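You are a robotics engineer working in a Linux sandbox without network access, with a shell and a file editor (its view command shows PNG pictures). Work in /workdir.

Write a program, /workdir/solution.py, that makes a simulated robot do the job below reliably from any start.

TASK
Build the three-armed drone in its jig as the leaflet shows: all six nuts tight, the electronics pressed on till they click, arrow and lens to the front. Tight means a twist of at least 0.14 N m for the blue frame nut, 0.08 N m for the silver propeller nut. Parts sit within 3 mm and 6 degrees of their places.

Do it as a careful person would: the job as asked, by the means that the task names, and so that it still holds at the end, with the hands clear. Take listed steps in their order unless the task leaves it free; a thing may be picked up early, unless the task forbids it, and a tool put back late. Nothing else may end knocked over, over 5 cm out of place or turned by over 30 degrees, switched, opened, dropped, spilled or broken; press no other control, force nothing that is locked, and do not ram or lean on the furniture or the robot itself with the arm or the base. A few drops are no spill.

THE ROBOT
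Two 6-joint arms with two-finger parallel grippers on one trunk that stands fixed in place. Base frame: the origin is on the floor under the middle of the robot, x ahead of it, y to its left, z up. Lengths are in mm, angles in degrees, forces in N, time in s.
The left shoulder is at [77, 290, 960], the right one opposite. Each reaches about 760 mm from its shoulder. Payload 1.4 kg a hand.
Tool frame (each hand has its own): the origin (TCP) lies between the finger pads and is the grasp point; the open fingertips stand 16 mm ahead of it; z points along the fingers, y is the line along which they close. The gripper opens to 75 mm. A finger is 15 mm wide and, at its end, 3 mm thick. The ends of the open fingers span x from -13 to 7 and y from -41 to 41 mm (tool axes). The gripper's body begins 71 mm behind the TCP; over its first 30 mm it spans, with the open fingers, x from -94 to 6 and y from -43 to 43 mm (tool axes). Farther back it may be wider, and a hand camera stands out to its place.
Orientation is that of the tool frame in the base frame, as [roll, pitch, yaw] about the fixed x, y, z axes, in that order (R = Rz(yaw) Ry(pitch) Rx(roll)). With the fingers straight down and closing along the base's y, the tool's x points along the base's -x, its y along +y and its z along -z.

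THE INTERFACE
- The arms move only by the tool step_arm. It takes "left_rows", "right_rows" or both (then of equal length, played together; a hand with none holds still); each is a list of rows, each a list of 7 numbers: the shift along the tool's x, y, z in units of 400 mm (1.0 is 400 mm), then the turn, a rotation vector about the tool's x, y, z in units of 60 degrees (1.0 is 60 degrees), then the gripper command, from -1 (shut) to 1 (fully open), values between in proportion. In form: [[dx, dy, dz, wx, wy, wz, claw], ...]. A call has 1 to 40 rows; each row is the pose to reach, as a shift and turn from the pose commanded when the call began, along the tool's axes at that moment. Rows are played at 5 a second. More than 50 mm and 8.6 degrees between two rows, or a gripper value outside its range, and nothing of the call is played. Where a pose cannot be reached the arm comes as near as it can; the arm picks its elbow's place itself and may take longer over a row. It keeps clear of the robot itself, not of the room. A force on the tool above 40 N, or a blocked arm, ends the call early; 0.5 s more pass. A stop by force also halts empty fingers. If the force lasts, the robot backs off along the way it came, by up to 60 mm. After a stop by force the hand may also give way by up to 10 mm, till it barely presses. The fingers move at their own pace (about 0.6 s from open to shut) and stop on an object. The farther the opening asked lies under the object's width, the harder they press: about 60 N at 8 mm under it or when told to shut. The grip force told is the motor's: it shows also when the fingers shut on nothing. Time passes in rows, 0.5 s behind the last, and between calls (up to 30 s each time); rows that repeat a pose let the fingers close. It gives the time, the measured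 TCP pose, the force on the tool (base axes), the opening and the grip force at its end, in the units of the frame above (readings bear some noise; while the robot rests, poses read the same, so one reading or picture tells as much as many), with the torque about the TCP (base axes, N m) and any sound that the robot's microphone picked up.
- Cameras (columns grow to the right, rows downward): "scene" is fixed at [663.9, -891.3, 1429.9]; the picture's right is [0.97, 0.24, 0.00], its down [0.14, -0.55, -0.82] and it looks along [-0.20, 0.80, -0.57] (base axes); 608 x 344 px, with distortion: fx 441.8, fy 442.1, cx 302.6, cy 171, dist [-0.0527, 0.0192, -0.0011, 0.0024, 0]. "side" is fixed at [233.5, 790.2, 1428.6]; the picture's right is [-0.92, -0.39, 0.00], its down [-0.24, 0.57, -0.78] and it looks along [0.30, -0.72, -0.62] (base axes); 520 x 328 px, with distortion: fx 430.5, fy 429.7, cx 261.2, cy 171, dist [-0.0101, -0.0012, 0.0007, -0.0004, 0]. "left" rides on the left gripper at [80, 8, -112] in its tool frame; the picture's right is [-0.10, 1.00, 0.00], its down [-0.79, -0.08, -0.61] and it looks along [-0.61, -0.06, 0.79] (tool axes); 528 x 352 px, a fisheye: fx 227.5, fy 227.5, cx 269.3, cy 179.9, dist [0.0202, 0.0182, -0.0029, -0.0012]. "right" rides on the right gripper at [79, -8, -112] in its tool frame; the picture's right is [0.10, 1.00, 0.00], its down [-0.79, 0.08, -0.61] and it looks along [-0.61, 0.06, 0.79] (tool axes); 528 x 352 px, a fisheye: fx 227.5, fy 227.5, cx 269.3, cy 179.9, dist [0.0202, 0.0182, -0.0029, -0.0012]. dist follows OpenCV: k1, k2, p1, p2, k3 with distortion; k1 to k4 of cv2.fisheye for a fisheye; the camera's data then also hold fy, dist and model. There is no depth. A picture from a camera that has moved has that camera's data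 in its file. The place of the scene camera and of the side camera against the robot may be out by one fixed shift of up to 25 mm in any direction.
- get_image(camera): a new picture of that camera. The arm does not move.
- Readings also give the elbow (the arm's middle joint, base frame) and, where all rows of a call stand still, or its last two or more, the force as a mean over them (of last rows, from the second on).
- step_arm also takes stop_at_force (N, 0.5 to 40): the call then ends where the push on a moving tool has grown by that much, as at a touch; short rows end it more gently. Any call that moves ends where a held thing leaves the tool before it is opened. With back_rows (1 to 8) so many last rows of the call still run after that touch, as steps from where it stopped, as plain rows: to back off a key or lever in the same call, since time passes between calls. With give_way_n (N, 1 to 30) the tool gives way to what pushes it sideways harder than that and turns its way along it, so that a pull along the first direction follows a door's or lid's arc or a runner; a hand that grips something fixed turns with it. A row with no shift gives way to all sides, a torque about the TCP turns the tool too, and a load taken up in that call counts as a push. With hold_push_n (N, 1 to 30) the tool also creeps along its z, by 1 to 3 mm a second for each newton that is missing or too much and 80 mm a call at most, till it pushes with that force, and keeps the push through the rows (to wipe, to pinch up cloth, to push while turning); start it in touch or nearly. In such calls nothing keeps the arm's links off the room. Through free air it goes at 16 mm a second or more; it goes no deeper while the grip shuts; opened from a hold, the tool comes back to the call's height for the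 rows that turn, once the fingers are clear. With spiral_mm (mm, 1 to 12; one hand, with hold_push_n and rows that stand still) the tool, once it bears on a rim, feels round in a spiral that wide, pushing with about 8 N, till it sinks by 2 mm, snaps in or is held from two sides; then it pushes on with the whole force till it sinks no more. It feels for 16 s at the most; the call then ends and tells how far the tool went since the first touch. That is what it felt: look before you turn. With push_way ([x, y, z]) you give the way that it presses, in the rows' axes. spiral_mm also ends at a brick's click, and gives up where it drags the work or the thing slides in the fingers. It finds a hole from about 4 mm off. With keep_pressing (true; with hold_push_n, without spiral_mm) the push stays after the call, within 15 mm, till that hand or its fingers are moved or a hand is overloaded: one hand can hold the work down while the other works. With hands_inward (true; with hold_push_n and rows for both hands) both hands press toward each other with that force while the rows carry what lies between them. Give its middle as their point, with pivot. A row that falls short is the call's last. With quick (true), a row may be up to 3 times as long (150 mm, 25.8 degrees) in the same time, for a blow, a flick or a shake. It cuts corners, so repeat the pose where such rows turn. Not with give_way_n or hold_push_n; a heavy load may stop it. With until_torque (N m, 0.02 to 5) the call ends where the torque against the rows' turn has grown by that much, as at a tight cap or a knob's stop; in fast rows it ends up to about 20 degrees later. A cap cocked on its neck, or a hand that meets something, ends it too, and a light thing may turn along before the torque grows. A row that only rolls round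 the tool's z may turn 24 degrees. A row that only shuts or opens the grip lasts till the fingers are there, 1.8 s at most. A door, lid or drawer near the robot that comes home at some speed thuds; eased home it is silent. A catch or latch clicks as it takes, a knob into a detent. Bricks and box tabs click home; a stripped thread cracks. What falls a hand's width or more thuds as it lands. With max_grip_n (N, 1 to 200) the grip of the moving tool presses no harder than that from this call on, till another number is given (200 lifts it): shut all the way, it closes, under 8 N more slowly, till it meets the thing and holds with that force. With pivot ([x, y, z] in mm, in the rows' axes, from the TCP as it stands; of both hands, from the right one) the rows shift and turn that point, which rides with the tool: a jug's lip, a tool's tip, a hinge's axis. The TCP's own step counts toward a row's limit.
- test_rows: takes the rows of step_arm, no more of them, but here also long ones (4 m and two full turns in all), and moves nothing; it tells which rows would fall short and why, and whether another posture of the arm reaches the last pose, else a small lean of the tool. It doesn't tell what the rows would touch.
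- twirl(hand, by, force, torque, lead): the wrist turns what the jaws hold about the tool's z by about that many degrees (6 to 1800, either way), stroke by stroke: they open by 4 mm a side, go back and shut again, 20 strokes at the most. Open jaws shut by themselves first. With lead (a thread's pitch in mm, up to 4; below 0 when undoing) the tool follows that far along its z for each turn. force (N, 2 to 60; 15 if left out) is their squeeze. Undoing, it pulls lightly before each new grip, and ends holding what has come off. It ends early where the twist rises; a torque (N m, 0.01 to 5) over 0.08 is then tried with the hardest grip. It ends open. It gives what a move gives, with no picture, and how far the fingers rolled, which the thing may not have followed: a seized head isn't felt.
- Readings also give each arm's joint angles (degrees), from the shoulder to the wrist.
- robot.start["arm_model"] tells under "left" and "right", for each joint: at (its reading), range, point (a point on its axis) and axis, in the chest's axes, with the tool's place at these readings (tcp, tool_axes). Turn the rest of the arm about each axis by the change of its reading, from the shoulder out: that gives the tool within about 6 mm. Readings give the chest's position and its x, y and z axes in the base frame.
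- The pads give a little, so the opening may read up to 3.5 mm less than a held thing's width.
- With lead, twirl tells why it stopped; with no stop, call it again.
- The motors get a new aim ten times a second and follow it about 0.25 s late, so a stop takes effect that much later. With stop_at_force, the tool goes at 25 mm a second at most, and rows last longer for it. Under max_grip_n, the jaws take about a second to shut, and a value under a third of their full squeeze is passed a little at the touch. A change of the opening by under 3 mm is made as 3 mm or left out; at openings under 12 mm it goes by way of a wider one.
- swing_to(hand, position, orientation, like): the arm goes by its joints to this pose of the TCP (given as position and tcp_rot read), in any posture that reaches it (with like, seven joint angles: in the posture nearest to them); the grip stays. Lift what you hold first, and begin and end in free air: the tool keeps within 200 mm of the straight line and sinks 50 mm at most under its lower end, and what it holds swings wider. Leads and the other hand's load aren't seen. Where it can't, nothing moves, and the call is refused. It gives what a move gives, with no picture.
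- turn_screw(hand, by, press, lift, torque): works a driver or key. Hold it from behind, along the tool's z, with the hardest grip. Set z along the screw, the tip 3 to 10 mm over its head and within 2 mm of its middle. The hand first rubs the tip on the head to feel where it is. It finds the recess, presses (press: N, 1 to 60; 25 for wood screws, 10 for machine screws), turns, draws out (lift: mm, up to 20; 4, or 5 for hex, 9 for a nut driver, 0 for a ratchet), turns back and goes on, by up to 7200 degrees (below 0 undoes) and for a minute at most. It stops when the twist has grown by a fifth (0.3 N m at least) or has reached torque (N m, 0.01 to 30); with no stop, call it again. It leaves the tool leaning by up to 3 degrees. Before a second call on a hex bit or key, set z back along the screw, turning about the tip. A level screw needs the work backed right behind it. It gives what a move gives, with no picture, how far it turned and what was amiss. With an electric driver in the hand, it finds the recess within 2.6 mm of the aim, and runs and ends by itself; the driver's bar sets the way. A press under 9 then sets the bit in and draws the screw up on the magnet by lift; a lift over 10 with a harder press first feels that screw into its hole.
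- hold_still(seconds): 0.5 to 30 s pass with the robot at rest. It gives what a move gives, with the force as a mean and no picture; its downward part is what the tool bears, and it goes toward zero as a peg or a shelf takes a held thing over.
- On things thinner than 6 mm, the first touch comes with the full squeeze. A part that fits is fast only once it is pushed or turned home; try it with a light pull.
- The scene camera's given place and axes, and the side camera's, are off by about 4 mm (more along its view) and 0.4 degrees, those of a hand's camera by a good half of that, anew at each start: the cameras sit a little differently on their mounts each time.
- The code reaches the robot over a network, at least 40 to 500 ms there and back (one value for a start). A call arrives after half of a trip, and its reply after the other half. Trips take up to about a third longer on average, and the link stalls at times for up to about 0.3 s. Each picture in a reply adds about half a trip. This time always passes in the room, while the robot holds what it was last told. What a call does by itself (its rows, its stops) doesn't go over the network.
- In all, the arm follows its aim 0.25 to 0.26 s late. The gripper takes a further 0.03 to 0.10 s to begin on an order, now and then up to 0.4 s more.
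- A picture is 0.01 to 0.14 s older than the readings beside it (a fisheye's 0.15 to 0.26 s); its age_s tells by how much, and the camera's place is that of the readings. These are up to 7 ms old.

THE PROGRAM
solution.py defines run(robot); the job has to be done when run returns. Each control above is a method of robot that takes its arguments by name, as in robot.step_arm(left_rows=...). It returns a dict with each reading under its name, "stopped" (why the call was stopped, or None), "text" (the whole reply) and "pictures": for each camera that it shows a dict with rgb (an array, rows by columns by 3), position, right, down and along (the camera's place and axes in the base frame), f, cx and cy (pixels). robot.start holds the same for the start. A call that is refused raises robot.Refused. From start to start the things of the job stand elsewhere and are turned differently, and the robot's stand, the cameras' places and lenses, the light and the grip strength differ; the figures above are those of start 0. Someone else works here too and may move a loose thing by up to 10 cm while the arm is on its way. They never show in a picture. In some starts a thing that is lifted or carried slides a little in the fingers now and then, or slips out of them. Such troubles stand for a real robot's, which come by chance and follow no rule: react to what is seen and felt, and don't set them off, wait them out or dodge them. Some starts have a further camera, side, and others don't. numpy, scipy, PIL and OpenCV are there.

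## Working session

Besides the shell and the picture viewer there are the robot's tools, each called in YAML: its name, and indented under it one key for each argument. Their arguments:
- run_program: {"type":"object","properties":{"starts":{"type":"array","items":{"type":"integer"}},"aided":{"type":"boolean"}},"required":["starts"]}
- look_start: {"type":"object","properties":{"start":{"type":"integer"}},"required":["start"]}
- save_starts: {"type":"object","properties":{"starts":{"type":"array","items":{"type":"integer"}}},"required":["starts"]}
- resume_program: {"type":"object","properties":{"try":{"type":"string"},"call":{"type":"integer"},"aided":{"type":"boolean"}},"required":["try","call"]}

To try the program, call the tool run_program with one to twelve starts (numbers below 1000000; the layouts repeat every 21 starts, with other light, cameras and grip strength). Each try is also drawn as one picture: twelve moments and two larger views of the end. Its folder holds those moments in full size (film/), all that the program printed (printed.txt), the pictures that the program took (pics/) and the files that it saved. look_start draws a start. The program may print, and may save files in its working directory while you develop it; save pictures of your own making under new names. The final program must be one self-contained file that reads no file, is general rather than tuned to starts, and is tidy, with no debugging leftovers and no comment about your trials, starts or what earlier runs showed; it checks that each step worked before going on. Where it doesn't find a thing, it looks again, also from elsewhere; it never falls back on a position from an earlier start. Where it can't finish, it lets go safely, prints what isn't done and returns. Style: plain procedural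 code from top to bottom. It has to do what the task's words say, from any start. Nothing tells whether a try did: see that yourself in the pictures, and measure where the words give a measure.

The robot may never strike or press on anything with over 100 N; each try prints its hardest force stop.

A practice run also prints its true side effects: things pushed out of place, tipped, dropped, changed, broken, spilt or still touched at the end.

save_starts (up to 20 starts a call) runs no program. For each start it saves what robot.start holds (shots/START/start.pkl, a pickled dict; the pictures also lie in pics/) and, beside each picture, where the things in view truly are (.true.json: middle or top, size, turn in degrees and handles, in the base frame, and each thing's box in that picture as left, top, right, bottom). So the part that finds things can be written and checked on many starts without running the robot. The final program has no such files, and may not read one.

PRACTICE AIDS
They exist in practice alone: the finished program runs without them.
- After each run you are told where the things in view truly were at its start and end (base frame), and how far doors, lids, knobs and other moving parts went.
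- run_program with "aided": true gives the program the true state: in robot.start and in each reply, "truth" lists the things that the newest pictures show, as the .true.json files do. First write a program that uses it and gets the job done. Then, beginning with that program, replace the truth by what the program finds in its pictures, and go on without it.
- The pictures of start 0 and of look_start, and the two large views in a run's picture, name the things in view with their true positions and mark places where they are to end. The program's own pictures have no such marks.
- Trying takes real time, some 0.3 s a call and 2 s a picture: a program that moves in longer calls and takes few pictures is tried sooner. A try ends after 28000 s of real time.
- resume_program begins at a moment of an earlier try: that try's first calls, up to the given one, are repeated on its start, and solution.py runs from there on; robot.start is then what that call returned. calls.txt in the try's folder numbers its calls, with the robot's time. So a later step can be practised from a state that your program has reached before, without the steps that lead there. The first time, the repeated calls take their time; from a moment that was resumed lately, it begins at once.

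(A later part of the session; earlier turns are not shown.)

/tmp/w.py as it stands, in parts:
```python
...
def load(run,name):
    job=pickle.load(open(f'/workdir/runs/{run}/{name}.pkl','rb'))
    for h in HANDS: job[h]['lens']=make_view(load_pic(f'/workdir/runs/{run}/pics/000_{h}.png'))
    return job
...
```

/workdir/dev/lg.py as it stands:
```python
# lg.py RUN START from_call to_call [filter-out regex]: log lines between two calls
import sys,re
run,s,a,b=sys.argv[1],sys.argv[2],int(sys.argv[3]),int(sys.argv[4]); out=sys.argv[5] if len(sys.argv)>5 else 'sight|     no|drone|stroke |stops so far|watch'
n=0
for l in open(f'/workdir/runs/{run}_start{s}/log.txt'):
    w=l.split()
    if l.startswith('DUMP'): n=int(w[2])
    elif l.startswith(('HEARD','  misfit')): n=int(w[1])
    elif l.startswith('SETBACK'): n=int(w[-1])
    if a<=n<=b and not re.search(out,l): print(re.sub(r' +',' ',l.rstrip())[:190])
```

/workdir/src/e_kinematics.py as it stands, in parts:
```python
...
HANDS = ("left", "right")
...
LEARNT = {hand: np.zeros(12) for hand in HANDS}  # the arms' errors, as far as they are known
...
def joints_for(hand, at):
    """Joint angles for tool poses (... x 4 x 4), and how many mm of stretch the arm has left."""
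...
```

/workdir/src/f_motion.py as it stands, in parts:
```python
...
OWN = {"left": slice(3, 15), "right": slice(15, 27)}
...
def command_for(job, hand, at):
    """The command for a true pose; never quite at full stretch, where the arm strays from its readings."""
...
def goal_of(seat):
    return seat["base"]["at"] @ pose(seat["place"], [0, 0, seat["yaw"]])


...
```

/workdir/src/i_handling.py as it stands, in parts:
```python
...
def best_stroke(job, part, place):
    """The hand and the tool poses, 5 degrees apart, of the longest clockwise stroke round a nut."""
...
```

```bash
cd /workdir; python dev/lg.py 046 27 294 330 'sight|     no|stops so far|watch' | cut -c1-150 | head -50; python dev/lg.py 046 7 1018 1050 'sight|     no|watch' | cut -c1-150 | head -50; sed -n 294,302p runs/046_start27/calls.txt | cut -c1-150
```

```text
DUMP rest4 294 t 599.8
stroke left 195 5.0
 at nut [-0.63 -0.84 4.29 0.03 -0.33 -0.61] [ 0.51 1.23 -0.81]
 stroke 190 38 w 16.7 T [0.03 0.13 0. ] F [-1.2 0.4 3. ] [-1.01 -1.57 3.05 -0.54 0.34 0.25]
 back [-10.96 -6.02 1.5 ] [-0.02 -0.37 -4.72]
 stroke 190 38 w 0.0 T [0.05 0. 0.04] F [ 4. -3.2 1.2] [15.09 -1.71 3.03 -0.9 -3.38 0.16]
SETBACK the fingers lost the frame nut 301
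 drone [ 0.06 -0.4 0.02 -0.18 -0.16 0.28]
CHECK frame nut 0.66 [ 1.18 -0.3 -1.31 0.53 -4.12 0.01]
 TRUTH blue frame nut [-0.84 44.52 53. ] [18.0, 18.0, 12.0] -116.77 {'tilt': 0, 'foot_top_z': [790.0, 802.0]}
DUMP rest4 305 t 626.2
stroke left 195 5.0
 at nut [-0.66 -0.51 2.95 -0.17 0.06 -0.48] [ 0.11 0.01 -0.4 ]
 stroke 380 38 w 16.7 T [0.01 0.11 0.06] F [-1.2 0.1 0.8] [-0.28 0.64 3.25 -0.08 0.22 0.31]
 back [-2.3 -0.75 2.75] [ 0.34 0.27 -3.52]
 stroke 570 38 w 15.5 T [-0.01 0.25 0.02] F [ 3.2 -2.1 1.7] [-3. -5.09 1. -1.27 0.77 0.17]
 back [3.08 2.18 2.44] [-0.58 -0.03 -2.42]
 stroke 760 38 w 16.7 T [-0.01 0.06 0.05] F [1.9 0.1 0.1] [ 2.6 2.51 -1.16 0.52 -0.34 0.66]
 back [3.4 1.56 2.42] [ 0.66 0.84 -1.45]
 stroke 950 38 w 16.8 T [-0.02 -0.08 0.05] F [ 0.7 0.4 -0.3] [ 0.96 1.96 -1.92 0.72 0. 0.51]
 back [0.85 0.17 2.96] [ 2.02 1.47 -0.48]
 stroke 1140 38 w 16.5 T [0.15 0.02 0.09] F [ 3.5 -2.5 0.4] [-0.4 -0.6 -3.07 -0.04 0.09 0.42]
 back [-0.04 -0.34 2.35] [2.36 1.54 0.71]
 stroke 1330 38 w 16.0 T [ 0.06 -0.09 -0.05] F [ 3. -2.3 0.2] [-0.67 -0.17 -3.35 -0.24 0.32 0.2 ]
 back [-0.64 -0.93 1.44] [2.34 1.4 1.65]
 stroke 1520 38 w 15.7 T [-0.02 -0.08 0.01] F [ 2.9 -1.8 0. ] [-0.11 0.71 -3.01 -0.15 0.27 0.2 ]
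 back [-0.74 0.19 0.54] [2.08 1.03 2.22]
 stroke 1710 38 w 16.2 T [-0.07 -0.17 0.08] F [-2. 2.3 0.1] [-0.38 1.53 -3.91 0.12 0.56 0.36]
 back [-0.14 -0.21 0.02] [1.79 1.1 2.44]
 stroke 1900 38 w 16.7 T [-0.21 -0.2 0. ] F [-0.7 1. 1.9] [-0.14 0.39 -1.77 0.28 0.25 0.4 ]
 back [-0.95 -0.11 0.95] [1.73 1.02 2.45]
 stroke 2090 38 w 16.7 T [ 0.08 -0.07 0.01] F [ 2.6 -1. 0.3] [ 0.4 -0.03 -3.55 -0.31 0.01 0.44]
 back [0.85 0.6 0.73] [1.35 0.97 2.83]
HEARD 330 706.8 ['stopped in row 7 (left hand): the torque grew by the amount asked; the commanded pose is now the measured one']
 stroke 2185 19 w 16.2 T [ 0.05 -0.09 0.06] F [-0.3 -0.2 0.9] [-2.03 -0.91 -3.82 0.08 0.26 -1.45]
 stroke 2195 21 w 16.2 T [ 0.03 -0.1 0.14] F [-2. -0.6 0.5] [-1.41 -1.14 -3.67 0.07 0.33 1.53]
 stroke 2205 23 w 16.2 T [-0.01 0.01 0.2 ] F [-2.4 0. -0.2] [-1. -1.06 -3.64 0.13 0.22 2.01]
 stroke 2215 25 w 16.2 T [0.07 0. 0.2 ] F [-2.9 0.1 -1. ] [-1.95 -0.75 -4.17 -0.11 0.2 2.06]
 stroke 2225 27 w 16.2 T [ 0.11 -0.16 0.29] F [-2.2 -1.6 -0.2] [-1.35 -0.98 -3.97 -0.32 0.46 2.8 ]
 back [-0.05 0.21 -0.59] [1.69 1.21 3.12]
 stroke 2235 2 w 16.4 T [0.26 0.13 0.4 ] F [ 0. -1.2 -0.8] [-1.13 -0.73 -3.15 -0.15 0.31 2.79]
TIGHT 2235 free 0.05 [0.14 0.2 0.2 0.29 0.4 ]
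HEARD 1018 2066.0 ['stops so far: 1']
 stroke 110 22 w 14.8 T [0.08 0.1 0.01] F [ 4.3 -0.8 -1. ] [-10.06 2.31 -13.34 1.12 2.94 0.24]
HEARD 1019 2068.2 ['stops so far: 1']
 back [0.8 0.23 2.59] [ 0.41 1.25 -2.81]
HEARD 1020 2071.7 ['stops so far: 1']
 stroke 220 22 w 14.8 T [ 0.08 -0.07 0.01] F [-5.9 -0.3 -1.3] [ -7.87 2.41 -13.35 1.39 2.59 0.21]
HEARD 1021 2073.9 ['stops so far: 2, the hardest at 40 N', 'stopped in row 7 (left hand): the force on the tool passed its limit at 40 N (the readings
HEARD 1022 2074.7 ['stops so far: 2, the hardest at 40 N']
HEARD 1023 2075.5 ['stops so far: 2, the hardest at 40 N']
 back [ 20.95 -14.42 23.57] [ 0.73 1.34 -1.77]
HEARD 1024 2077.6 ['stops so far: 2, the hardest at 40 N', 'stopped in row 3 (left hand): the torque grew by the amount asked; the commanded pose is n
HEARD 1025 2078.4 ['stops so far: 2, the hardest at 40 N']
HEARD 1026 2079.2 ['stops so far: 2, the hardest at 40 N']
 stroke 245 5 w 10.9 T [ 0.15 0.03 -0.03] F [ 0.2 -0.6 -0.6] [-27.67 6.21 -29.99 4.73 7. -0.67]
HEARD 1027 2080.3 ['stops so far: 2, the hardest at 40 N']
 stroke 255 7 w 10.9 T [ 0.27 0.02 -0.02] F [-2.9 -0.5 0.2] [-24.93 7.5 -29.27 4.36 6.41 -0.51]
HEARD 1028 2081.6 ['stops so far: 2, the hardest at 40 N', 'stopped in row 3 (left hand): the torque grew by the amount asked; the commanded pose is n
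HEARD 1029 2082.4 ['stops so far: 2, the hardest at 40 N']
HEARD 1030 2083.2 ['stops so far: 2, the hardest at 40 N']
 stroke 290 14 w 12.0 T [-0.1 -0.23 -0.03] F [-0.5 0.1 -2.3] [-23.34 15.32 -30.01 3.44 7.93 2.12]
HEARD 1031 2084.4 ['stops so far: 2, the hardest at 40 N']
 stroke 300 16 w 12.3 T [ 0.32 -0.03 1.52] F [-5.4 -1. -1.6] [-22.19 12.7 -28.27 1.77 9.1 8.51]
HEARD 1032 2086.4 ['stops so far: 2, the hardest at 40 N']
 back [-4.93 -0.87 1.76] [ 6. -4.43 6. ]
HEARD 1033 2088.4 ['stops so far: 2, the hardest at 40 N']
 stroke 310 2 w 14.3 T [0.03 0. 0.06] F [ 2.6 -0.6 1.1] [ 7.44 2.88 8. -0.37 -2.73 1.4 ]
HEARD 1034 2089.4 ['stops so far: 2, the hardest at 40 N']
 stroke 320 4 w 14.3 T [0.02 0.05 0.07] F [ 2.9 -1.4 0. ] [ 3.31 4.11 0.59 0.2 -1.04 1.28]
HEARD 1035 2091.7 ['stops so far: 2, the hardest at 40 N', 'stopped in row 5 (left hand): the held thing left the tool; the commanded pose is now the 
HEARD 1036 2092.5 ['stops so far: 2, the hardest at 40 N']
HEARD 1037 2093.3 ['stops so far: 2, the hardest at 40 N']
 stroke 320 22 w 0.0 T [ 0.02 0.04 -0.02] F [ 4.2 -0.2 2.5] [ 2.97 -4.63 7.97 -0.35 -1.21 -0.51]
SETBACK the fingers lost the propeller nut 1037
HEARD 1038 2094.9 ['stops so far: 2, the hardest at 40 N']
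HEARD 1039 2096.9 ['stops so far: 2, the hardest at 40 N']
 drone [ 0.78 -0.22 0.09 -0.06 0.22 -0.17]
CHECK propeller nut 0.63 [-1.35 -0.97 0.48 -0.29 1.26 -0. ]
 TRUTH silver propeller nut [146.51 -1.68 79. ] [16.0, 16.0, 19.0] -32.62 {'tilt': 0, 'foot_top_z': [812.0, 831.0]}
DUMP rest18 1041 t 2096.9
stroke left 115 55.0
HEARD 1042 2104.5 ['stops so far: 2, the hardest at 40 N']
HEARD 1043 2107.7 ['stops so far: 2, the hardest at 40 N']
 at nut [ 1.83 -0.79 6.04 -0.31 -0.27 0.07] [-1.29 0.52 -0. ]
HEARD 1045 2110.2 ['stops so far: 2, the hardest at 40 N']
HEARD 1046 2113.8 ['stops so far: 2, the hardest at 40 N']
 stroke 430 22 w 14.6 T [-0.03 -0.04 0.01] F [-2.9 -0.1 -1.5] [-4.5 0.75 -7.49 0.88 1.63 0.21]
HEARD 1047 2116.0 ['heard: pop', 'stops so far: 2, the hardest at 40 N']
 back [14.95 1.97 8.1 ] [-1.09 0.26 -6.42]
HEARD 1048 2119.4 ['stops so far: 2, the hardest at 40 N']
 stroke 540 22 w 14.6 T [ 0.05 -0.21 0. ] F [-5.5 0.8 -1.5] [-16.73 4.81 -19.25 1.74 5.13 -0.09]
294 599.8 s step_arm
295 607.8 s step_arm
296 611.1 s step_arm
297 611.2 s get_image
298 613.5 s step_arm
299 616.5 s step_arm
300 619.5 s step_arm
301 622.5 s step_arm
302 624.2 s step_arm
```

```bash
cd /workdir; cat > dev/st.py <<'E'
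# st.py RUN: per tightening: pitch, stroke length, rms/max of errors at the ends of strokes and after going back
import sys,glob,re,numpy as np
np.set_printoptions(suppress=True,precision=1,linewidth=200)
def vec(s): return np.array(s.split(),float)
for d in sorted(glob.glob(f'/workdir/runs/{sys.argv[1]}_start*'),key=lambda d:int(d.split('start')[1])):
    cur=None
    for l in open(d+'/log.txt'):
        if l.startswith('DUMP rest'): name=l.split()[1]
        if l.startswith('stroke'): cur=dict(head=l.split()[1:],b=[],s=[],n=0)
        elif cur and l.startswith('  back'): cur['b'].append(vec(re.findall(r'\[(.*?)\]',l)[0]))
        elif cur and l.startswith('  stroke'): cur['s'].append(vec(re.findall(r'\[(.*?)\]',l)[2])[:3])
        elif cur and l.startswith(('TIGHT','SETBACK')):
            b=np.array(cur['b'] or [[0,0,0]]); s=np.array(cur['s'] or [[0,0,0]])
            print(d.split('start')[1],name,cur['head'][0][0],*cur['head'][1:],'n',len(s),'back',b.mean(0),abs(b).max(0),'end',s.mean(0),abs(s).max(0),l[:5]); cur=None
E
python dev/st.py 046
```

```text
3 rest4 l 195 5.0 n 2 back [-2.5 -2.3  4.2] [2.5 2.3 4.2] end [ 7.3 -1.   3. ] [13.8  2.   3.2] SETBA
3 rest4 l 195 5.0 n 21 back [0.7 1.7 1. ] [3.7 5.2 2.5] end [-0.4 -2.7  0.5] [5.3 6.5 6.4] TIGHT
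3 rest5 r 195 10.0 n 22 back [-0.1  0.3  1.3] [2.1 3.5 3.3] end [-2.   1.2 -1.7] [5.9 6.4 4.4] TIGHT
3 rest6 r 85 30.0 n 32 back [-0.6 -0.6 -0.5] [1.4 4.1 1.3] end [6.3 2.9 6. ] [8.4 6.8 7.4] TIGHT
7 rest4 l 195 0.0 n 30 back [0.2 0.1 1.4] [1.2 1.4 4.1] end [-0.9  0.2 -2.4] [2.9 2.2 4.2] TIGHT
7 rest5 l 195 10.0 n 17 back [-0.1 -0.1  1.2] [1.5 1.4 3.1] end [-1.1 -1.8 -1.6] [2.1 3.2 3.1] TIGHT
7 rest6 l 120 20.0 n 25 back [-0.3 -0.1  0. ] [2.  1.8 2.2] end [ 1.3 -1.4  2.7] [3.5 4.2 6.2] TIGHT
7 rest16 l 195 0.0 n 16 back [ 0.1 -0.1  1.3] [1.3 1.3 5.5] end [-0.6 -2.6 -1.9] [1.4 5.5 3.9] TIGHT
7 rest17 r 195 5.0 n 15 back [0.2 0.4 1.7] [0.8 1.6 6.9] end [-0.6 -1.3 -3.9] [2.  2.9 6. ] TIGHT
7 rest18 l 115 55.0 n 9 back [ 5.6 -5.   9.3] [20.9 14.4 23.6] end [-11.4   5.4 -14.2] [27.7 15.3 30. ] SETBA
7 rest18 l 115 55.0 n 26 back [-0.1 -0.1  0.2] [14.9  5.5  8.1] end [-4.1  1.1 -6.7] [16.7  4.8 19.2] TIGHT
10 rest4 r 195 10.0 n 18 back [-0.3  0.5  1. ] [1.6 2.2 4.1] end [-1.4  0.6 -2.2] [3.4 3.1 4.5] TIGHT
10 rest5 r 195 0.0 n 19 back [0.1 0.3 1.4] [2.  9.3 5. ] end [-2.3  1.1 -3.6] [ 9.8 11.4  5.8] TIGHT
10 rest6 r 135 20.0 n 22 back [-0.2 -0.1  0.1] [1.  1.  1.3] end [0.2 0.5 2.5] [1.  4.  3.9] TIGHT
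10 rest16 l 195 10.0 n 23 back [-0.  -0.1  1. ] [0.9 1.3 4.5] end [ 1.6 -2.  -1.2] [11.9 12.8  3.1] SETBA
10 rest16 l 195 10.0 n 6 back [-0.2  0.7  3.3] [0.2 0.7 3.3] end [ 1.8 -0.6 -0.4] [3.6 2.1 0.7] TIGHT
10 rest17 r 195 0.0 n 14 back [0.1 0.3 1.1] [1.2 1.8 3.8] end [-0.3 -1.9 -2.7] [2.2 4.5 4. ] TIGHT
10 rest18 r 110 50.0 n 28 back [-0.   0.   0.1] [1.5 2.8 1.1] end [0.5 0.8 1.3] [2.5 2.6 3.5] TIGHT
11 rest4 l 195 10.0 n 17 back [ 0.3 -0.1  1.7] [2.2 2.1 4.4] end [-1.1 -0.7 -0.9] [3.2 2.1 4.9] TIGHT
11 rest5 r 195 5.0 n 20 back [0.1 0.4 1.8] [1.8 1.8 4.2] end [-1.1  1.2 -3.5] [2.3 2.7 5.8] TIGHT
11 rest6 r 105 25.0 n 28 back [ 0.1 -0.   0.2] [1.1 1.5 2.4] end [-0.3  1.3  1.8] [1.6 3.1 3.5] TIGHT
11 rest16 l 195 5.0 n 22 back [0.4 0.2 1.2] [1.4 1.2 5.8] end [-0.  -1.3 -2.1] [1.4 2.9 4.5] TIGHT
11 rest17 r 195 0.0 n 15 back [0.1 0.3 1.2] [0.7 2.6 5.2] end [ 0.9 -0.9 -2.7] [3.9 2.4 4.7] TIGHT
11 rest18 r 105 55.0 n 24 back [0.2 0.  0.4] [1.8 1.6 4.1] end [-0.8  1.6  1.1] [2.5 3.2 3.8] TIGHT
12 rest4 l 195 5.0 n 16 back [0.6 0.2 1.3] [3.5 2.1 4.6] end [-0.9 -0.6 -2.1] [2.9 1.8 3.7] TIGHT
12 rest5 r 195 10.0 n 20 back [-0.  -0.   1.3] [2.2 2.9 3.8] end [-0.2 -1.  -2.2] [1.8 2.8 3.8] TIGHT
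12 rest6 l 75 20.0 n 37 back [-0.1 -0.   0.2] [1.6 1.3 2.4] end [ 2.2 -0.8  3.5] [3.6 3.5 6.2] TIGHT
12 rest16 l 195 0.0 n 14 back [0.5 0.4 1.4] [2.  0.9 5.4] end [-0.3 -0.2 -2.2] [2.  1.6 3.8] TIGHT
12 rest17 r 195 5.0 n 15 back [-0.3  0.4  1.5] [2.4 1.4 4.6] end [ 1.3 -2.  -2.7] [3.8 3.9 4.3] TIGHT
15 rest4 l 195 10.0 n 2 back [-1.2 -1.5  2.7] [1.2 1.5 2.7] end [ 7.8 -1.6  3.2] [12.7  4.5  4.4] SETBA
15 rest4 l 195 10.0 n 14 back [0.  0.1 1.4] [2.3 2.2 3.5] end [-0.4 -0.6 -1.3] [3.3 3.1 4.9] TIGHT
15 rest5 r 195 5.0 n 18 back [0.3 0.5 1.6] [1.6 5.3 4.1] end [-1.8  0.6 -2.7] [5.3 3.  4.6] TIGHT
15 rest6 r 100 25.0 n 32 back [-0.8 -0.7 -0.4] [1.4 4.8 1.2] end [7.3 2.2 6.3] [10.3  7.4  7.6] TIGHT
15 rest16 l 195 5.0 n 16 back [0.1 0.4 1.4] [2.  3.4 5.4] end [ 0.9 -1.  -2.5] [3.4 2.  4.6] TIGHT
15 rest17 r 195 0.0 n 15 back [0.4 0.4 1.1] [1.8 1.8 3.5] end [-1.2  0.1 -2.8] [3.9 2.8 4.7] TIGHT
15 rest18 r 105 55.0 n 37 back [0.1 0.  0.4] [1.9 2.2 4.4] end [-0.3  1.1  1.9] [2.2 4.7 4.4] TIGHT
16 rest4 l 195 5.0 n 16 back [ 0.4 -0.1  1.7] [5.  2.9 3.5] end [-1.3 -1.7 -2.4] [3.  3.1 4.3] TIGHT
16 rest5 r 195 10.0 n 22 back [ 0.2 -0.1  1.4] [2.3 2.1 4.5] end [-0.8  0.7 -2.4] [2.2 2.9 4.3] TIGHT
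16 rest6 r 90 30.0 n 33 back [-0.2 -0.2  0. ] [1.  3.1 1.5] end [2.3 0.8 3. ] [4.2 3.2 4.7] TIGHT
19 rest4 l 195 5.0 n 17 back [0.4 0.1 1.3] [4.2 3.  3.9] end [ 0.1  1.  -2.7] [3.1 3.7 3.9] TIGHT
19 rest5 r 195 10.0 n 18 back [-0.   0.1  1.2] [1.8 3.6 2.7] end [-1.5  0.6 -1.8] [3.6 3.4 3.3] TIGHT
19 rest6 r 90 30.0 n 30 back [-0.5 -0.5 -0.7] [1.7 4.  1.7] end [6.5 0.9 6.2] [8.6 5.7 8.2] TIGHT
27 rest4 l 195 5.0 n 2 back [-11.   -6.    1.5] [11.   6.   1.5] end [ 7.  -1.6  3. ] [15.1  1.7  3. ] SETBA
27 rest4 l 195 5.0 n 16 back [0.3 0.2 1.5] [3.4 2.2 3. ] end [-0.6 -0.2 -2.5] [3.  5.1 4.2] TIGHT
27 rest5 r 195 10.0 n 22 back [-0.1  0.2  1.3] [1.8 1.2 3.5] end [-0.1 -0.6 -1.8] [1.9 2.  4.2] TIGHT
27 rest6 r 80 30.0 n 36 back [-0.1 -0.3 -0.3] [2.2 3.2 2.3] end [5.3 1.1 6. ] [7.5 4.4 9.2] TIGHT
27 rest16 l 195 0.0 n 14 back [ 0.1 -0.   1.3] [1.5 2.  2.8] end [ 0.4 -2.9 -1.6] [2.3 4.4 3.8] TIGHT
27 rest17 r 195 5.0 n 14 back [-0.2  0.3  1.3] [1.6 1.5 6.4] end [ 0.1 -1.8 -3.5] [2.  3.9 5.5] TIGHT
27 rest18 l 105 55.0 n 28 back [-0.  -0.3 -0. ] [ 1.7  9.5 14.3] end [ 0.8  1.  -0. ] [ 5.7  4.8 10.2] TIGHT
29 rest4 l 195 0.0 n 17 back [0.3 0.  0.7] [1.8 2.2 2.1] end [-0.1 -0.2 -0.9] [2.3 1.3 2. ] TIGHT
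29 rest5 l 195 0.0 n 21 back [ 0.2 -0.1  1.5] [1.5 1.  4.8] end [-1.2 -1.  -1.7] [3.3 2.1 4.7] TIGHT
38 rest4 l 195 10.0 n 6 back [0.2 0.2 2.7] [1.2 1.6 3.1] end [ 1.2 -1.9 -0.5] [11.4  3.9  2.5] SETBA
38 rest4 l 195 10.0 n 18 back [-0.1 -0.3  1.2] [1.1 2.2 2.1] end [ 0.3 -1.4 -1.8] [3.4 3.3 4.3] TIGHT
38 rest5 l 145 25.0 n 20 back [-0.1 -0.1  0.1] [1.2 1.  1.9] end [ 0.4 -0.8  1.6] [1.9 2.2 3.8] TIGHT
38 rest6 l 60 35.0 n 44 back [ 0.2 -0.1  0.6] [3.1 1.7 3.3] end [-1.4  1.2 -3.8] [3.8 3.1 6.7] TIGHT
39 rest4 l 195 0.0 n 18 back [0.1 0.1 0.6] [1.3 1.2 2.5] end [-1.2 -0.2 -1.5] [2.9 1.4 2.7] TIGHT
39 rest5 l 195 0.0 n 17 back [0.4 0.2 1.2] [2.  2.4 4.2] end [-0.7  1.5 -2.6] [2.7 4.2 4.1] TIGHT
39 rest6 l 190 15.0 n 17 back [ 0.2 -0.2  0.5] [1.1 1.6 2.6] end [-0.2  0.5  0.9] [1.1 2.4 3. ] TIGHT
39 rest16 l 195 0.0 n 17 back [ 0.3 -0.1  0.6] [2.  1.3 3.5] end [ 0.4  0.8 -0.3] [1.7 2.2 1.8] TIGHT
39 rest17 l 195 0.0 n 19 back [0.3 0.2 1.3] [3.4 1.9 6.1] end [ 0.9  0.4 -2.5] [12.   3.3  4.7] SETBA
39 rest17 l 195 0.0 n 7 back [0. 0. 0.] [0 0 0] end [3.5 1.5 2. ] [14.4  3.2  2.7] SETBA
39 rest17 l 195 0.0 n 3 back [0. 0. 0.] [0 0 0] end [ 4.4 -2.1  0.2] [11.8  9.   0.9] SETBA
39 rest17 l 195 0.0 n 7 back [0. 0. 0.] [0 0 0] end [ 1.6 -0.1  1.2] [10.2  1.7  1.5] SETBA
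39 rest17 l 195 0.0 n 7 back [0. 0. 0.] [0 0 0] end [3.  1.  0.7] [12.8  3.1  1.2] SETBA
```

```bash
cd /workdir; cat dev/ld.py | head -70; cat src/e_kinematics.py; ls runs/046_start7 | head -50; ls runs/046_start7/film
```

```text
import glob,sys,pickle,json
sys.path.insert(0,'/workdir/dev')
for _f in sorted(glob.glob('/workdir/src/*.py')):
    exec(compile(open(_f).read(),_f,'exec'))
def sheet(ims,cols,path,scale=1):
    ims=[np.clip(i,0,255).astype(np.uint8) for i in ims]
    ims=[cv2.resize(i,None,fx=scale,fy=scale,interpolation=cv2.INTER_CUBIC) if scale!=1 else i for i in ims]
    H=max(i.shape[0] for i in ims);W=max(i.shape[1] for i in ims)
    rows=(len(ims)+cols-1)//cols
    out=np.zeros((rows*H,cols*W,3),np.uint8)
    for k,i in enumerate(ims):
        out[k//cols*H:k//cols*H+i.shape[0],k%cols*W:k%cols*W+i.shape[1]]=i
        cv2.putText(out,str(k),(k%cols*W+3,k//cols*H+14),0,0.5,(255,255,0),1)
    cv2.imwrite(path,out[:,:,::-1])
def overlay(view,bodies,centre=None,size=(200,150),z=3,others=(),gain=1.0):
    c=view['c'] if centre is None else project(view,np.array(centre,float))
    o=c-np.array(size)/2
    M=np.array([[z,0,-o[0]*z],[0,z,-o[1]*z]],float)
    im=np.clip(cv2.warpAffine(view['rgb']*gain,M,(int(size[0]*z),int(size[1]*z)),flags=cv2.INTER_CUBIC),0,255).astype(np.uint8).copy()
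    for k,(f,a) in enumerate(bodies):
        e=outline(view,f,a,list(others)+[b for j,b in enumerate(bodies) if j!=k],spacing=max(1.0,4/z),most=3000)
        for p in e['pixels']:
            q=(p-o)*z
            if 0<=q[0]<im.shape[1]-1 and 0<=q[1]<im.shape[0]-1: im[int(round(q[1])),int(round(q[0]))]=(0,255,0)
    return im
def orthov(view,at,w,h,res):
    u,v=np.meshgrid(np.arange(-w/2,w/2,res),np.arange(h/2,-h/2,-res))
    X=carry(at,np.stack([u,v,0*u],-1))
    return cv2.remap(view['rgb'],np.float32(project(view,X)),None,cv2.INTER_CUBIC)
np.set_printoptions(suppress=True,precision=2,linewidth=200)
def say(*a): print(*[round(float(x),2) if isinstance(x,(float,np.floating)) else x for x in a],flush=True)
def load_pic(path):
    p=json.load(open(path[:-4]+'.json')); p['rgb']=cv2.imread(path)[:,:,::-1].copy(); return p
_NM={}
def load_view(job,path,width,start=0):
    h='left' if 'left' in path else 'right'
    if (start,h) not in _NM:
        st=pickle.load(open(f'/workdir/shots/{start}/start.pkl','rb')); j={k:{} for k in HANDS}; take_readings0(j,st)
        _NM[start,h]=inverse(j[h]['read'])@make_view(st['pictures'][h])['at']
    p=load_pic(path); job[h].update(read=make_view(p)['at']@inverse(_NM[start,h]),width=width)
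    return snap(job,h,p)
_x=open('/workdir/dev/xlib2.py').read(); exec(_x[_x.index('NAMES='):_x.index('def dump')])
def cal_survey(s):
    import os
    f=f'/tmp/cal{s}.pkl'
    if os.path.exists(f): return pickle.load(open(f,'rb'))
    D=pickle.load(open(f'/workdir/runs/022_start{s}/survey.pkl','rb'))
    class R: start=D['start']
    job=begin(R); true=pickle.load(open('/workdir/dev/SS.pkl','rb'))[s][0]; del job['robot']
    at=pose([6,-5,0])@true@pose(turn=[0,0,3]); job['model'][:3]=at[0,3],at[1,3],heading(at); set_jig(job,at); V=[]
    for k,r in enumerate(D['views']):
        job[r['hand']].update(read=r['read'],width=r['width']); v=snap(job,r['hand'],r['picture']); anchor(job,v,k%10<3); set_jig(job,jig_pose(job['model'])); V.append(v)
    for v in V: place_view(job,v,job['jig']@v['seen'] if v['seen'] is not None else true_pose(job,v['hand'],v['read']))
    pickle.dump((job,V,dict(truth=D['truth'])),open(f,'wb')); return job,V,D
def truth(*a): pass
def pic_at(run,call):
    import re
    run='/workdir/runs/'+run
    calls=[int(re.match(r'\s*(\d+)',l).group(1)) for l in open(run+'/calls.txt') if 'get_image' in l]
    pics=sorted(glob.glob(run+'/pics/*.png'),key=lambda p:int(re.match(r'\d+',p.split('/')[-1]).group()))
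    return pics[len(pics)-len(calls)+calls.index(call)]
def view_at(job,run,call,width):
    path=pic_at(run,call); h='left' if 'left' in path else 'right'; run='/workdir/runs/'+run
    p=load_pic(path); job[h].update(read=make_view(p)['at']@inverse(NOMINAL[h]),width=width)
    return snap(job,h,p)
def take_readings0(j,st): j["clicks"]=0; take_readings(j,dict(st,text=""))
def _nom():
    st=pickle.load(open('/workdir/shots/0/start.pkl','rb')); j={k:{} for k in HANDS}; take_readings0(j,st)
    return {h:inverse(j[h]['read'])@make_view(st['pictures'][h])['at'] for h in HANDS}
NOMINAL=_nom()

# ---------------------------------------------------------------- the arms' geometry

HANDS = ("left", "right")
SHOULDER = {"left": np.array([60.0, 300, 960]), "right": np.array([60.0, -300, 960])}
UPPER, FORE, BEND, WRIST, HAND, STEP = 264.0, 252.24, 13.76, 74.0, 166.6, 44.0
BOARD = np.array([176.0, 436, 862])  # front, side and top of the board that bears the shoulders
CORNERS = np.array([[7, 0, -35], [45, 0, -125], [20, 0, -10], [40, 0, -40], [60, 0, -70]] + [[x, side * y, z] for side in (1, -1) for x, y, z in (
    (10, 50, -70), (-100, 50, -50), (-108, 50, -100), (95, 26, -105), (85, 26, -135))])  # of a hand, its camera and its view
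LEARNT = {hand: np.zeros(12) for hand in HANDS}  # the arms' errors, as far as they are known


def tool_at(place, yaw=0.0, pitch=0.0):
    """The tool pose with level closing line whose fingers point down, and by pitch toward the heading yaw."""
    return pose(place, [0, 0, yaw]) @ pose(turn=[0, 180 - pitch, 0])


def joints_for(hand, at):
    """Joint angles for tool poses (... x 4 x 4), and how many mm of stretch the arm has left."""
    x, z = at[..., :3, 0], at[..., :3, 2]
    w = at[..., :3, 3] - STEP * x - HAND * z - SHOULDER[hand]
    swing = np.arctan2(w[..., 1], w[..., 0])
    out = np.stack([np.cos(swing), np.sin(swing), 0 * swing], -1)
    across = np.cross(UP, out)
    dip = np.arctan2(np.sum(z * out, -1), z[..., 2]) % (2 * np.pi)
    r, h = np.hypot(w[..., 0], w[..., 1]) - 20 - WRIST * np.sin(dip), w[..., 2] - WRIST * np.cos(dip)
    elbow = np.arccos(np.clip((r * r + h * h - UPPER ** 2 - FORE ** 2) / (2 * UPPER * FORE), -1, 1))
    lift = np.arctan2(r, h) - np.arctan2(FORE * np.sin(elbow), UPPER + FORE * np.cos(elbow))
    x0 = np.cos(dip)[..., None] * out - np.sin(dip)[..., None] * UP
    roll = np.arctan2(np.sum(x * np.cross(z, x0), -1), np.sum(x * x0, -1))
    q = np.stack([swing, lift, elbow, dip - lift - elbow, np.arcsin(np.clip(np.sum(z * across, -1), -1, 1)), roll], -1)
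    return np.degrees(q) + [0, 0, BEND, -BEND, 90, 0], UPPER + FORE - np.hypot(r, h)


def tool_for(hand, q):
    swing, lift, elbow, wrist, sway, roll = np.radians(q)
    out, across = np.array([np.cos(swing), np.sin(swing), 0]), np.array([-np.sin(swing), np.cos(swing), 0])
    upper, fore, last = (np.sin(a) * out + np.cos(a) * UP for a in (lift, lift + elbow - np.radians(BEND), lift + elbow + wrist))
    z, x0 = np.sin(sway) * last - np.cos(sway) * across, np.cross(across, last)
    x = np.cos(roll) * x0 + np.sin(roll) * np.cross(z, x0)
    at = np.eye(4)
    at[:3, :3] = np.c_[x, np.cross(z, x), z]
    at[:3, 3] = SHOULDER[hand] + 20 * out + UPPER * upper + FORE * fore + WRIST * last + HAND * z + STEP * x
    return at


def ease(hand, at):
    """How much room (about mm or degrees) tool poses leave to the arm's limits, truly and as read; below 0 there is none."""
    q, stretch = joints_for(hand, np.array([at, pose(-LEARNT[hand][9:]) @ at]))
    q[1] -= LEARNT[hand][:6]
    board = (np.abs(at[..., None, :3, 3] + CORNERS @ at[..., :3, :3].swapaxes(-1, -2)) - BOARD).max(-1).min(-1)
    return np.minimum(board, np.min([stretch, 88 - abs(q[..., 3]), 85 - abs(q[..., 4] - 90), 118 - abs(q[..., 5]), 165 - q[..., 2],
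                                     100 - abs(q[..., 0]), q[..., 1] + 40], (0, 1)))


def toward_shoulder(hand, at):
    return unit((SHOULDER[hand] - at[:3, 3]) * [1, 1, 0])


def reach_to(points):
    """The level distance of points from the nearer shoulder."""
    return np.min([np.linalg.norm(points[..., :2] - SHOULDER[hand][:2], axis=-1) for hand in HANDS], 0)


def bearing(hand, point):
    return np.degrees(np.arctan2(point[1] - SHOULDER[hand][1], point[0] - SHOULDER[hand][0]))


def other(hand):
    return HANDS[hand == "left"]

calls.txt
film
film.png
held0_87.pkl
held10_614.pkl
held11_666.pkl
held12_711.pkl
held13_752.pkl
held14_788.pkl
held15_835.pkl
held16_865.pkl
held17_941.pkl
held18_998.pkl
held1_131.pkl
held2_175.pkl
held3_218.pkl
held4_246.pkl
held5_322.pkl
held6_377.pkl
held7_461.pkl
held8_497.pkl
held9_573.pkl
log.txt
pics
printed.txt
rest16_877.pkl
rest17_952.pkl
rest18_1012.pkl
rest18_1041.pkl
rest4_257.pkl
rest5_331.pkl
rest6_393.pkl
seat0_77.pkl
seat10_602.pkl
seat11_653.pkl
seat12_695.pkl
seat13_740.pkl
seat14_776.pkl
seat15_809.pkl
seat16_853.pkl
seat17_915.pkl
seat18_989.pkl
seat1_121.pkl
seat2_149.pkl
seat3_193.pkl
seat4_236.pkl
seat5_313.pkl
seat6_368.pkl
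seat7_446.pkl
seat8_485.pkl
00_0s.png
01_58s.png
02_122s.png
03_228s.png
04_362s.png
05_564s.png
06_821s.png
07_1013s.png
08_1256s.png
09_1633s.png
10_2008s.png
11_2462s.png
```

```bash
cd /workdir; cat > /tmp/a.py <<'E'
exec(open('/workdir/dev/ld.py').read())
for run,f in (('046_start7','rest18_1012.pkl'),('046_start27',None),('046_start11',None),('046_start3','rest6')):
    f=glob.glob('/workdir/runs/%s/%s*'%(run,f or 'rest18'))[0]
    job=pickle.load(open(f,'rb')); LEARNT.update({h:job['model'][OWN[h]] for h in HANDS})
    seat=job['seats'][len(job['built'])-1]; place=goal_of(seat)[:3,3]
    hand,st=best_stroke(job,seat['part'],place); print(run,hand,place,job['model'][OWN[hand]])
    for t in st[::4]:
        c=command_for(job,hand,t); q,s=joints_for(hand,c); print('  ',q,round(s,1),round(joints_for(hand,t)[1],1))
E
python /tmp/a.py; python dev/lg.py 046 7 1012 1018 'sight|     no|watch' | cut -c1-150;  python dev/lg.py 046 27 0 9999 'sight|     no|watch|stops so' | grep -A22 "DUMP rest18" | cut -c1-150
```

```text
046_start7 left [621.48  70.95 808.12] [ -0.29  -0.34   0.19  -3.02   0.57   2.45   0.42  -0.41   0.8  -11.33   0.08   1.17]
   [-31.55  69.57  41.55  39.95 137.19 -52.88] 15.1 23.7
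   [-28.93  55.71  71.8    8.17 122.69 -29.78] 64.8 73.8
   [-24.93  50.77  83.19  -5.27 104.12 -13.02] 91.8 101.4
   [-20.23  49.94  85.15  -7.58  83.97   1.39] 96.9 106.9
   [-15.79  52.83  78.42   0.38  64.4   16.65] 80.0 90.3
   [-12.49  61.12  59.72  21.87  47.66  36.27] 41.0 51.7
046_start27 left [620.33  20.67 808.08] [ -0.    -0.25   0.17  -2.12   0.93   5.04   0.49  -0.53   0.81 -10.27  -4.79   3.22]
   [-34.9   69.94  41.91  32.82 133.31 -48.05] 15.5 19.5
   [-31.95  57.62  68.95   5.48 117.44 -27.26] 58.7 63.4
   [-27.81  53.54  78.3   -4.97  98.31 -11.59] 79.7 85.2
   [-23.22  53.7   77.93  -4.56  78.23   2.66] 78.8 85.2
   [-19.15  58.18  67.68   6.89  59.27  18.59] 56.1 63.4
   [-16.31  72.04  37.45  36.61  43.77  39.98] 11.0 19.5
046_start11 right [620.07 -27.39 807.83] [ 0.22 -0.37  0.43 -0.31 -0.32  4.09  0.48 -0.57  0.57 -0.13 -3.1   0.81]
   [ 16.57  66.91  47.39  29.2  135.02 -47.94] 22.1 22.6
   [ 19.53  55.63  72.29   2.67 119.27 -26.87] 65.9 66.6
   [ 23.72  51.65  81.47  -7.9  100.15 -11.05] 87.5 88.5
   [28.38 51.7  81.36 -7.77 80.    3.24] 87.2 88.5
   [32.54 55.8  71.92  3.1  60.93 19.14] 65.0 66.6
   [35.46 67.43 46.29 30.23 45.3  40.4 ] 20.7 22.6
046_start3 right [541.95  24.41 785.55] [-0.19 -0.23  0.34  1.36 -1.78  0.    0.47 -0.45  0.77  5.32  5.99  1.06]
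   [ 30.57  64.09  47.06  44.06 111.93 -39.48] 21.6 14.0
   [ 32.11  58.96  57.73  33.02 102.59 -19.31] 37.5 29.7
   [33.92 57.46 60.87 29.5  91.88 -0.19] 43.0 35.1
   [35.74 58.9  57.85 32.88 81.17 18.92] 37.7 29.7
   [37.28 63.94 47.38 43.75 71.78 39.06] 22.0 14.0
HEARD 1012 2046.0 ['stops so far: 1']
DUMP rest18 1012 t 2046.0
stroke left 115 55.0
HEARD 1013 2051.3 ['stops so far: 1']
HEARD 1014 2056.8 ['stops so far: 1']
HEARD 1015 2060.0 ['stops so far: 1']
 at nut [-0.85 -1.63 1.45 -0.2 0.06 -0.32] [0.64 1. 0.17]
HEARD 1017 2062.5 ['stops so far: 1']
HEARD 1018 2066.0 ['stops so far: 1']
 stroke 110 22 w 14.8 T [0.08 0.1 0.01] F [ 4.3 -0.8 -1. ] [-10.06 2.31 -13.34 1.12 2.94 0.24]
DUMP rest18 1327 t 2730.8
stroke left 105 55.0
 at nut [ 0.86 -2.7 4.64 -0.68 -0.16 -0.22] [-0.34 1.47 -0.08]
 stroke 100 20 w 14.8 T [-0.02 0.08 0.01] F [0.7 0.6 0.8] [ 0.67 0.94 2.01 0.17 -0.47 0.38]
 back [ 0.1 -1.64 2.78] [-0.37 1.64 -5.77]
 stroke 200 20 w 15.3 T [ 0.04 0.13 -0.04] F [4.6 0. 1.9] [ 2.29 -0.22 1.57 -0.13 -0.53 0.29]
 back [0.73 1.15 0.86] [-0.33 0.98 -4.66]
 stroke 300 20 w 15.4 T [ 0.05 -0.04 0. ] F [-3. 1.1 -0.1] [-5.41 2.31 -7.47 0.74 2.07 0.25]
 back [-1.38 -2.85 0.79] [-0.04 1.44 -4.31]
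 stroke 400 20 w 15.1 T [-0.05 -0.06 0.04] F [-1.5 0.4 -0.7] [-3.67 1.33 -5.73 0.72 1.19 0.2 ]
 back [-1.69 -1.55 0.01] [-0.59 0.3 -4. ]
 stroke 500 20 w 14.7 T [0.04 0.1 0.03] F [ 2. -0.4 0.3] [ 2.73 -1.24 2.12 -0.02 -0.55 0.28]
 back [ -0.94 -9.54 -14.26] [-1.27 -0.32 -3.99]
 stroke 600 20 w 15.4 T [-0.04 0.02 0.07] F [-3.2 -0.2 -0.7] [ 1.73 2.58 2.23 0.44 -0.15 0.64]
 back [1.5 1.31 5.73] [-1.65 -4.14 -6. ]
 stroke 700 20 w 15.3 T [ 0.05 0.09 -0.04] F [-0.1 -0.2 0.4] [ 1.32 1.14 -0.05 0.43 -0.35 0.48]
 back [-0.07 0.49 2.12] [-1.05 -3.61 -3.71]
 stroke 800 20 w 15.0 T [0. 0. 0.01] F [-3.9 1.9 -0.4] [ -5.66 2.31 -10.22 1.35 1.91 0.44]
 back [0.39 0.2 2.43] [-1.08 -3.42 -2.86]
 stroke 900 20 w 14.8 T [0.04 0.04 0.01] F [-2.9 1.6 1.7] [ 0.4 0.54 -1.08 0.31 0.17 0.25]
 back [-0.64 2.11 -0.05] [-0.92 -3.34 -1.89]
 stroke 1000 20 w 15.0 T [0.08 0. 0.04] F [-4.6 1. -0.8] [-4.07 4.75 -8.4 1.09 1.99 0.69]
 back [-0.67 2.18 -2.28] [-1.18 -2.49 -1.91]
```

```bash
cd /workdir; python dev/lg.py 046 3 0 9999 'sight|     no|watch|stops so' | grep -A75 "DUMP rest6" | cut -c1-150 | sed -n '1,16p;52,76p'; python dev/lg.py 046 3 607 670 'sight|     no|watch|stops so' | cut -c1-170 | head -50
```

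```text
DUMP rest6 536 t 1028.0
stroke right 85 30.0
 at nut [ 1.67 -1.86 3.52 -0.5 -0.27 -0.13] [-1.68 1.44 -0.06]
 stroke 80 16 w 16.5 T [0.05 0.02 0.04] F [-2.6 -2. 0.3] [-0.22 -1.65 1.82 -0.06 -0.03 0.44]
 back [-1.4 -4.08 -0.28] [-0.71 1.14 -4.39]
 stroke 160 16 w 16.8 T [-0.41 0.12 0.04] F [3.5 3.7 1.7] [ 7.09 -0.54 6.89 -0.31 -1.89 0.28]
 back [-0.97 -2.1 -0. ] [-1.27 -0.49 -4.5 ]
 stroke 240 16 w 16.5 T [-0.41 0.09 0. ] F [2.3 2.3 1.4] [ 6.19 0.5 5.57 -0.02 -1.72 0.42]
 back [-0.98 -2.09 -0.49] [-1.65 -1.33 -4.51]
 stroke 320 16 w 15.7 T [-0.24 0.05 0.05] F [ 1.2 0.9 -1.4] [ 5.39 1.34 5.89 0.05 -1.75 0.18]
 back [-0.76 -1. -0.3 ] [-2.05 -2.16 -4.7 ]
 stroke 400 16 w 16.2 T [-0.17 -0.08 0.03] F [-2.5 -1.9 0.4] [ 5.28 0.95 4.91 0.21 -1.26 0.21]
 back [ 0.1 -2.7 -0.06] [-2.35 -2.56 -4.82]
 stroke 480 16 w 16.8 T [-0.23 0.03 -0.03] F [2.8 2.8 0.7] [ 7.1 0.53 6.34 -0. -1.53 0.12]
 back [-1.03 0.58 0.51] [-2.31 -3.65 -4.85]
 stroke 560 16 w 16.5 T [-0.21 0.04 0.02] F [-1.7 -0.2 0.9] [ 3.97 1.9 4.67 0.03 -1.33 0.42]
 stroke 2000 16 w 16.8 T [-0.23 -0.08 -0.02] F [-2.2 -1.7 -0.4] [ 7.23 2.08 6.28 0.27 -2.07 0.33]
 back [-0.08 -0.7 0.06] [-6. -4.99 -6. ]
 stroke 2080 16 w 16.2 T [-0.38 0.06 0. ] F [4.3 4.1 1. ] [ 7.96 4.44 6.23 0.24 -2.27 0.24]
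 back [-0.87 -0.1 -0.95] [-6. -5.27 -5.98]
 stroke 2160 16 w 15.7 T [-0.19 -0.14 0.09] F [-1.1 -2.1 -0.1] [ 8.41 2.19 6.03 0.43 -2.18 0.34]
 back [-0.26 0.57 -0.01] [-6. -5.31 -6. ]
HEARD 596 1154.7 ['stopped in row 4 (right hand): the torque grew by the amount asked; the commanded pose is now the measured one']
 stroke 2185 5 w 16.5 T [0.09 0.06 0.03] F [0. 0.5 0.1] [ 6.94 6.36 7.13 0.55 -1.94 2.03]
 stroke 2195 7 w 16.2 T [-0.09 -0.02 0.11] F [1.3 1.4 0.6] [ 6.57 4.96 6.59 0.55 -1.71 1.69]
HEARD 600 1158.2 ['stopped in row 2 (right hand): the torque grew by the amount asked; the commanded pose is now the measured one']
 stroke 2200 8 w 15.7 T [0.16 0.07 0.06] F [-0.3 -0.6 -0.1] [ 7.4 6.75 7.19 0.9 -1.9 2.5 ]
 stroke 2210 10 w 15.7 T [-0.23 0.02 0.24] F [ 1.6 0.5 -0.6] [ 7.29 4.45 6.47 0.78 -2.05 2.47]
 back [-0.47 0.17 -1.31] [-6. -5.09 -6. ]
 stroke 2220 2 w 15.7 T [-0.07 0.35 0.49] F [5.1 2. 0.7] [ 5.81 4.96 7.44 1.25 -1.96 2.27]
TIGHT 2220 free 0.04 [0.03 0.11 0.06 0.24 0.49]
DUMP seat7 607 t 1168.0
PLAN battery left -6.86 True (1, 180, 52, 7.5) [435.24 26.61]
take battery left (1, 180, 52, 7.5) 0.14 [0. 0. 0. 0. 0. 0.] [668.77 127.35 741.16]
 TRUTH flight battery [184.91 105.81 8. ] [54.0, 28.0, 18.0] -145.34 {'tilt': 0, 'foot_top_z': [742.0, 760.0]}
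SETBACK the battery is not where it was 610
 found battery 0.72 0.73 [669.86 126.83 740.75] -59.11 1.05
PLAN battery left -7.64 False (1, 0, 52, 7.5) [ 394.75 -158.5 ]
take battery left (1, 0, 52, 7.5) 0.75 [-0.24 1.13 0.26 0.45 0.28 1.72] [669.63 127.96 741.01]
 TRUTH flight battery [184.91 105.81 8. ] [54.0, 28.0, 18.0] -145.34 {'tilt': 0, 'foot_top_z': [742.0, 760.0]}
 miss [ 0.89 -0.75 -3.27] 0.71 None 5.67
DUMP seat7 607 t 1168.0
PLAN battery left -6.86 True (1, 180, 52, 7.5) [435.24 26.61]
take battery left (1, 180, 52, 7.5) 0.14 [0. 0. 0. 0. 0. 0.] [668.77 127.35 741.16]
 TRUTH flight battery [184.91 105.81 8. ] [54.0, 28.0, 18.0] -145.34 {'tilt': 0, 'foot_top_z': [742.0, 760.0]}
SETBACK the battery is not where it was 610
 found battery 0.72 0.73 [669.86 126.83 740.75] -59.11 1.05
PLAN battery left -7.64 False (1, 0, 52, 7.5) [ 394.75 -158.5 ]
take battery left (1, 0, 52, 7.5) 0.75 [-0.24 1.13 0.26 0.45 0.28 1.72] [669.63 127.96 741.01]
 TRUTH flight battery [184.91 105.81 8. ] [54.0, 28.0, 18.0] -145.34 {'tilt': 0, 'foot_top_z': [742.0, 760.0]}
 miss [ 0.89 -0.75 -3.27] 0.71 None 5.67
 miss [-0.51 -2.91 4.28] 0.89 0.02 4.92
 miss [-0.03 2.23 -0.26] 0.68 0.02 4.1
 width 53.1 [ 1.38 1.18 -1.33 2.02 0.85 0.62]
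 held [ 0.21 0.61 -0.37 -0.1 1.94 0.01] 0.69
 put down [ 2.47 -0.29 1.7 -0.37 -0.71 0.15] [-1.2 0.9 1.8]
 found battery 0.77 0.74 [ 396.59 -156.38 742.26] 120.67 2.75
PLAN battery right 4.34 True (0, 270, 10, 7.5) [435.97 26.09]
take battery right (0, 270, 10, 7.5) 0.69 [ 0.94 0.88 -0.69 -0.16 0.4 -0.36] [ 397.53 -155.5 741.58]
 TRUTH flight battery [ -78.77 -183.26 8. ] [54.0, 28.0, 18.0] -149.34 {'tilt': 0, 'foot_top_z': [742.0, 760.0]}
 miss [-1.23 -0.73 0.74] 0.72 None 5.75
 miss [-1.7 -0.88 5.73] 0.54 -2.11 5.79
 miss [ 1.44 0.27 -0.41] 0.7 -2.11 5.74
 width 27.0 [-1.27 -0.48 0.68 -0.05 1.63 -0.58]
 held [-0.39 -0.09 -0.29 -0.03 -0.06 -0.02] 0.65
DUMP held7 643 t 1243.5
 corner [np.float64(1.0), np.float64(3.5), np.float64(4.9), np.float64(5.0)] [-1.02 -0.98 -0.01]
OUTLIER [ -2.5 -5.19 -11.44 -2.05 0.1 5. ]
OUTLIER [-14.18 -12.84 -11.98 -0.35 0.33 4.79]
 depth 0.42 91.0 2.57
 held [-1.61 -0.43 2.01 0.01 -0.49 -0.3 ] 0.62
 drone [ 0.26 -0.12 0.01 0.13 0.21 -1.6 ]
 misfit 648 [ 4.56 2.49 -3.57 1.31 0.43 -6.44] F [-1.1 -0.6 5.1] lag [-2.12 1.79 10.76] at [-44.45 0.07 50.25]
OUTLIER [ -2.56 -5.18 -11.52 -0.55 0.38 4.47]
OUTLIER [-13.22 -11.93 -11.53 -0.09 0.29 4.39]
 depth 0.4 84.0 1.55
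 held [-1.43 -0.06 1.05 -0.29 -1.74 -0.1 ] 0.6
 drone [ 0.27 -0.19 -0.01 0.09 0.33 -2.33]
 misfit 651 [-1.15 -0.17 -1.58 -2.85 -0.21 -0.49] F [-0.7 0.6 1.1] lag [-1.24 0.84 4.35] at [-38.67 3.17 48.18]
OUTLIER [ -2.98 -4.51 -11.62 -0.93 0.4 4.33]
OUTLIER [-13.59 -12.66 -11.52 -0.04 0.13 4.52]
 depth 0.44 93.0 -0.61
 held [ 0.86 0.09 -0.26 0.05 1.4 -0.26] 0.64
 drone [ 0.34 -0.25 0. 0.07 0.3 -2.48]
 misfit 654 [ 1.53 -0.52 -3.79 0.65 -0.26 -0.33] F [-1. 0.2 0.4] lag [-2.42 1.33 1.94] at [-41.28 3.48 50.38]
SETBACK the drone does not look as it should 659
HEARD 662 1286.2 ['right hand out of reach, approached as far as the arm can: row 28 (row 28: joint 6 at its end (1 is at the shoulder); short by 6.0 mm and 8.0 degrees)'
HEARD 664 1287.9 ['right hand out of reach, approached as far as the arm can: row 1 (row 1: joint 6 at its end (1 is at the shoulder); short by 7.0 mm and 6.0 degrees)']
 put down [ 0.59 75.87 41.38 11.09 2.19 58.27] [-0.1 -0.4 -1.6]
 found battery 0.56 0.75 [409.09 -88.98 742.35] 6.5 0.4
PLAN battery right 3.2 True (1, 0, 20, 7.5) [436.52 27.15]
```

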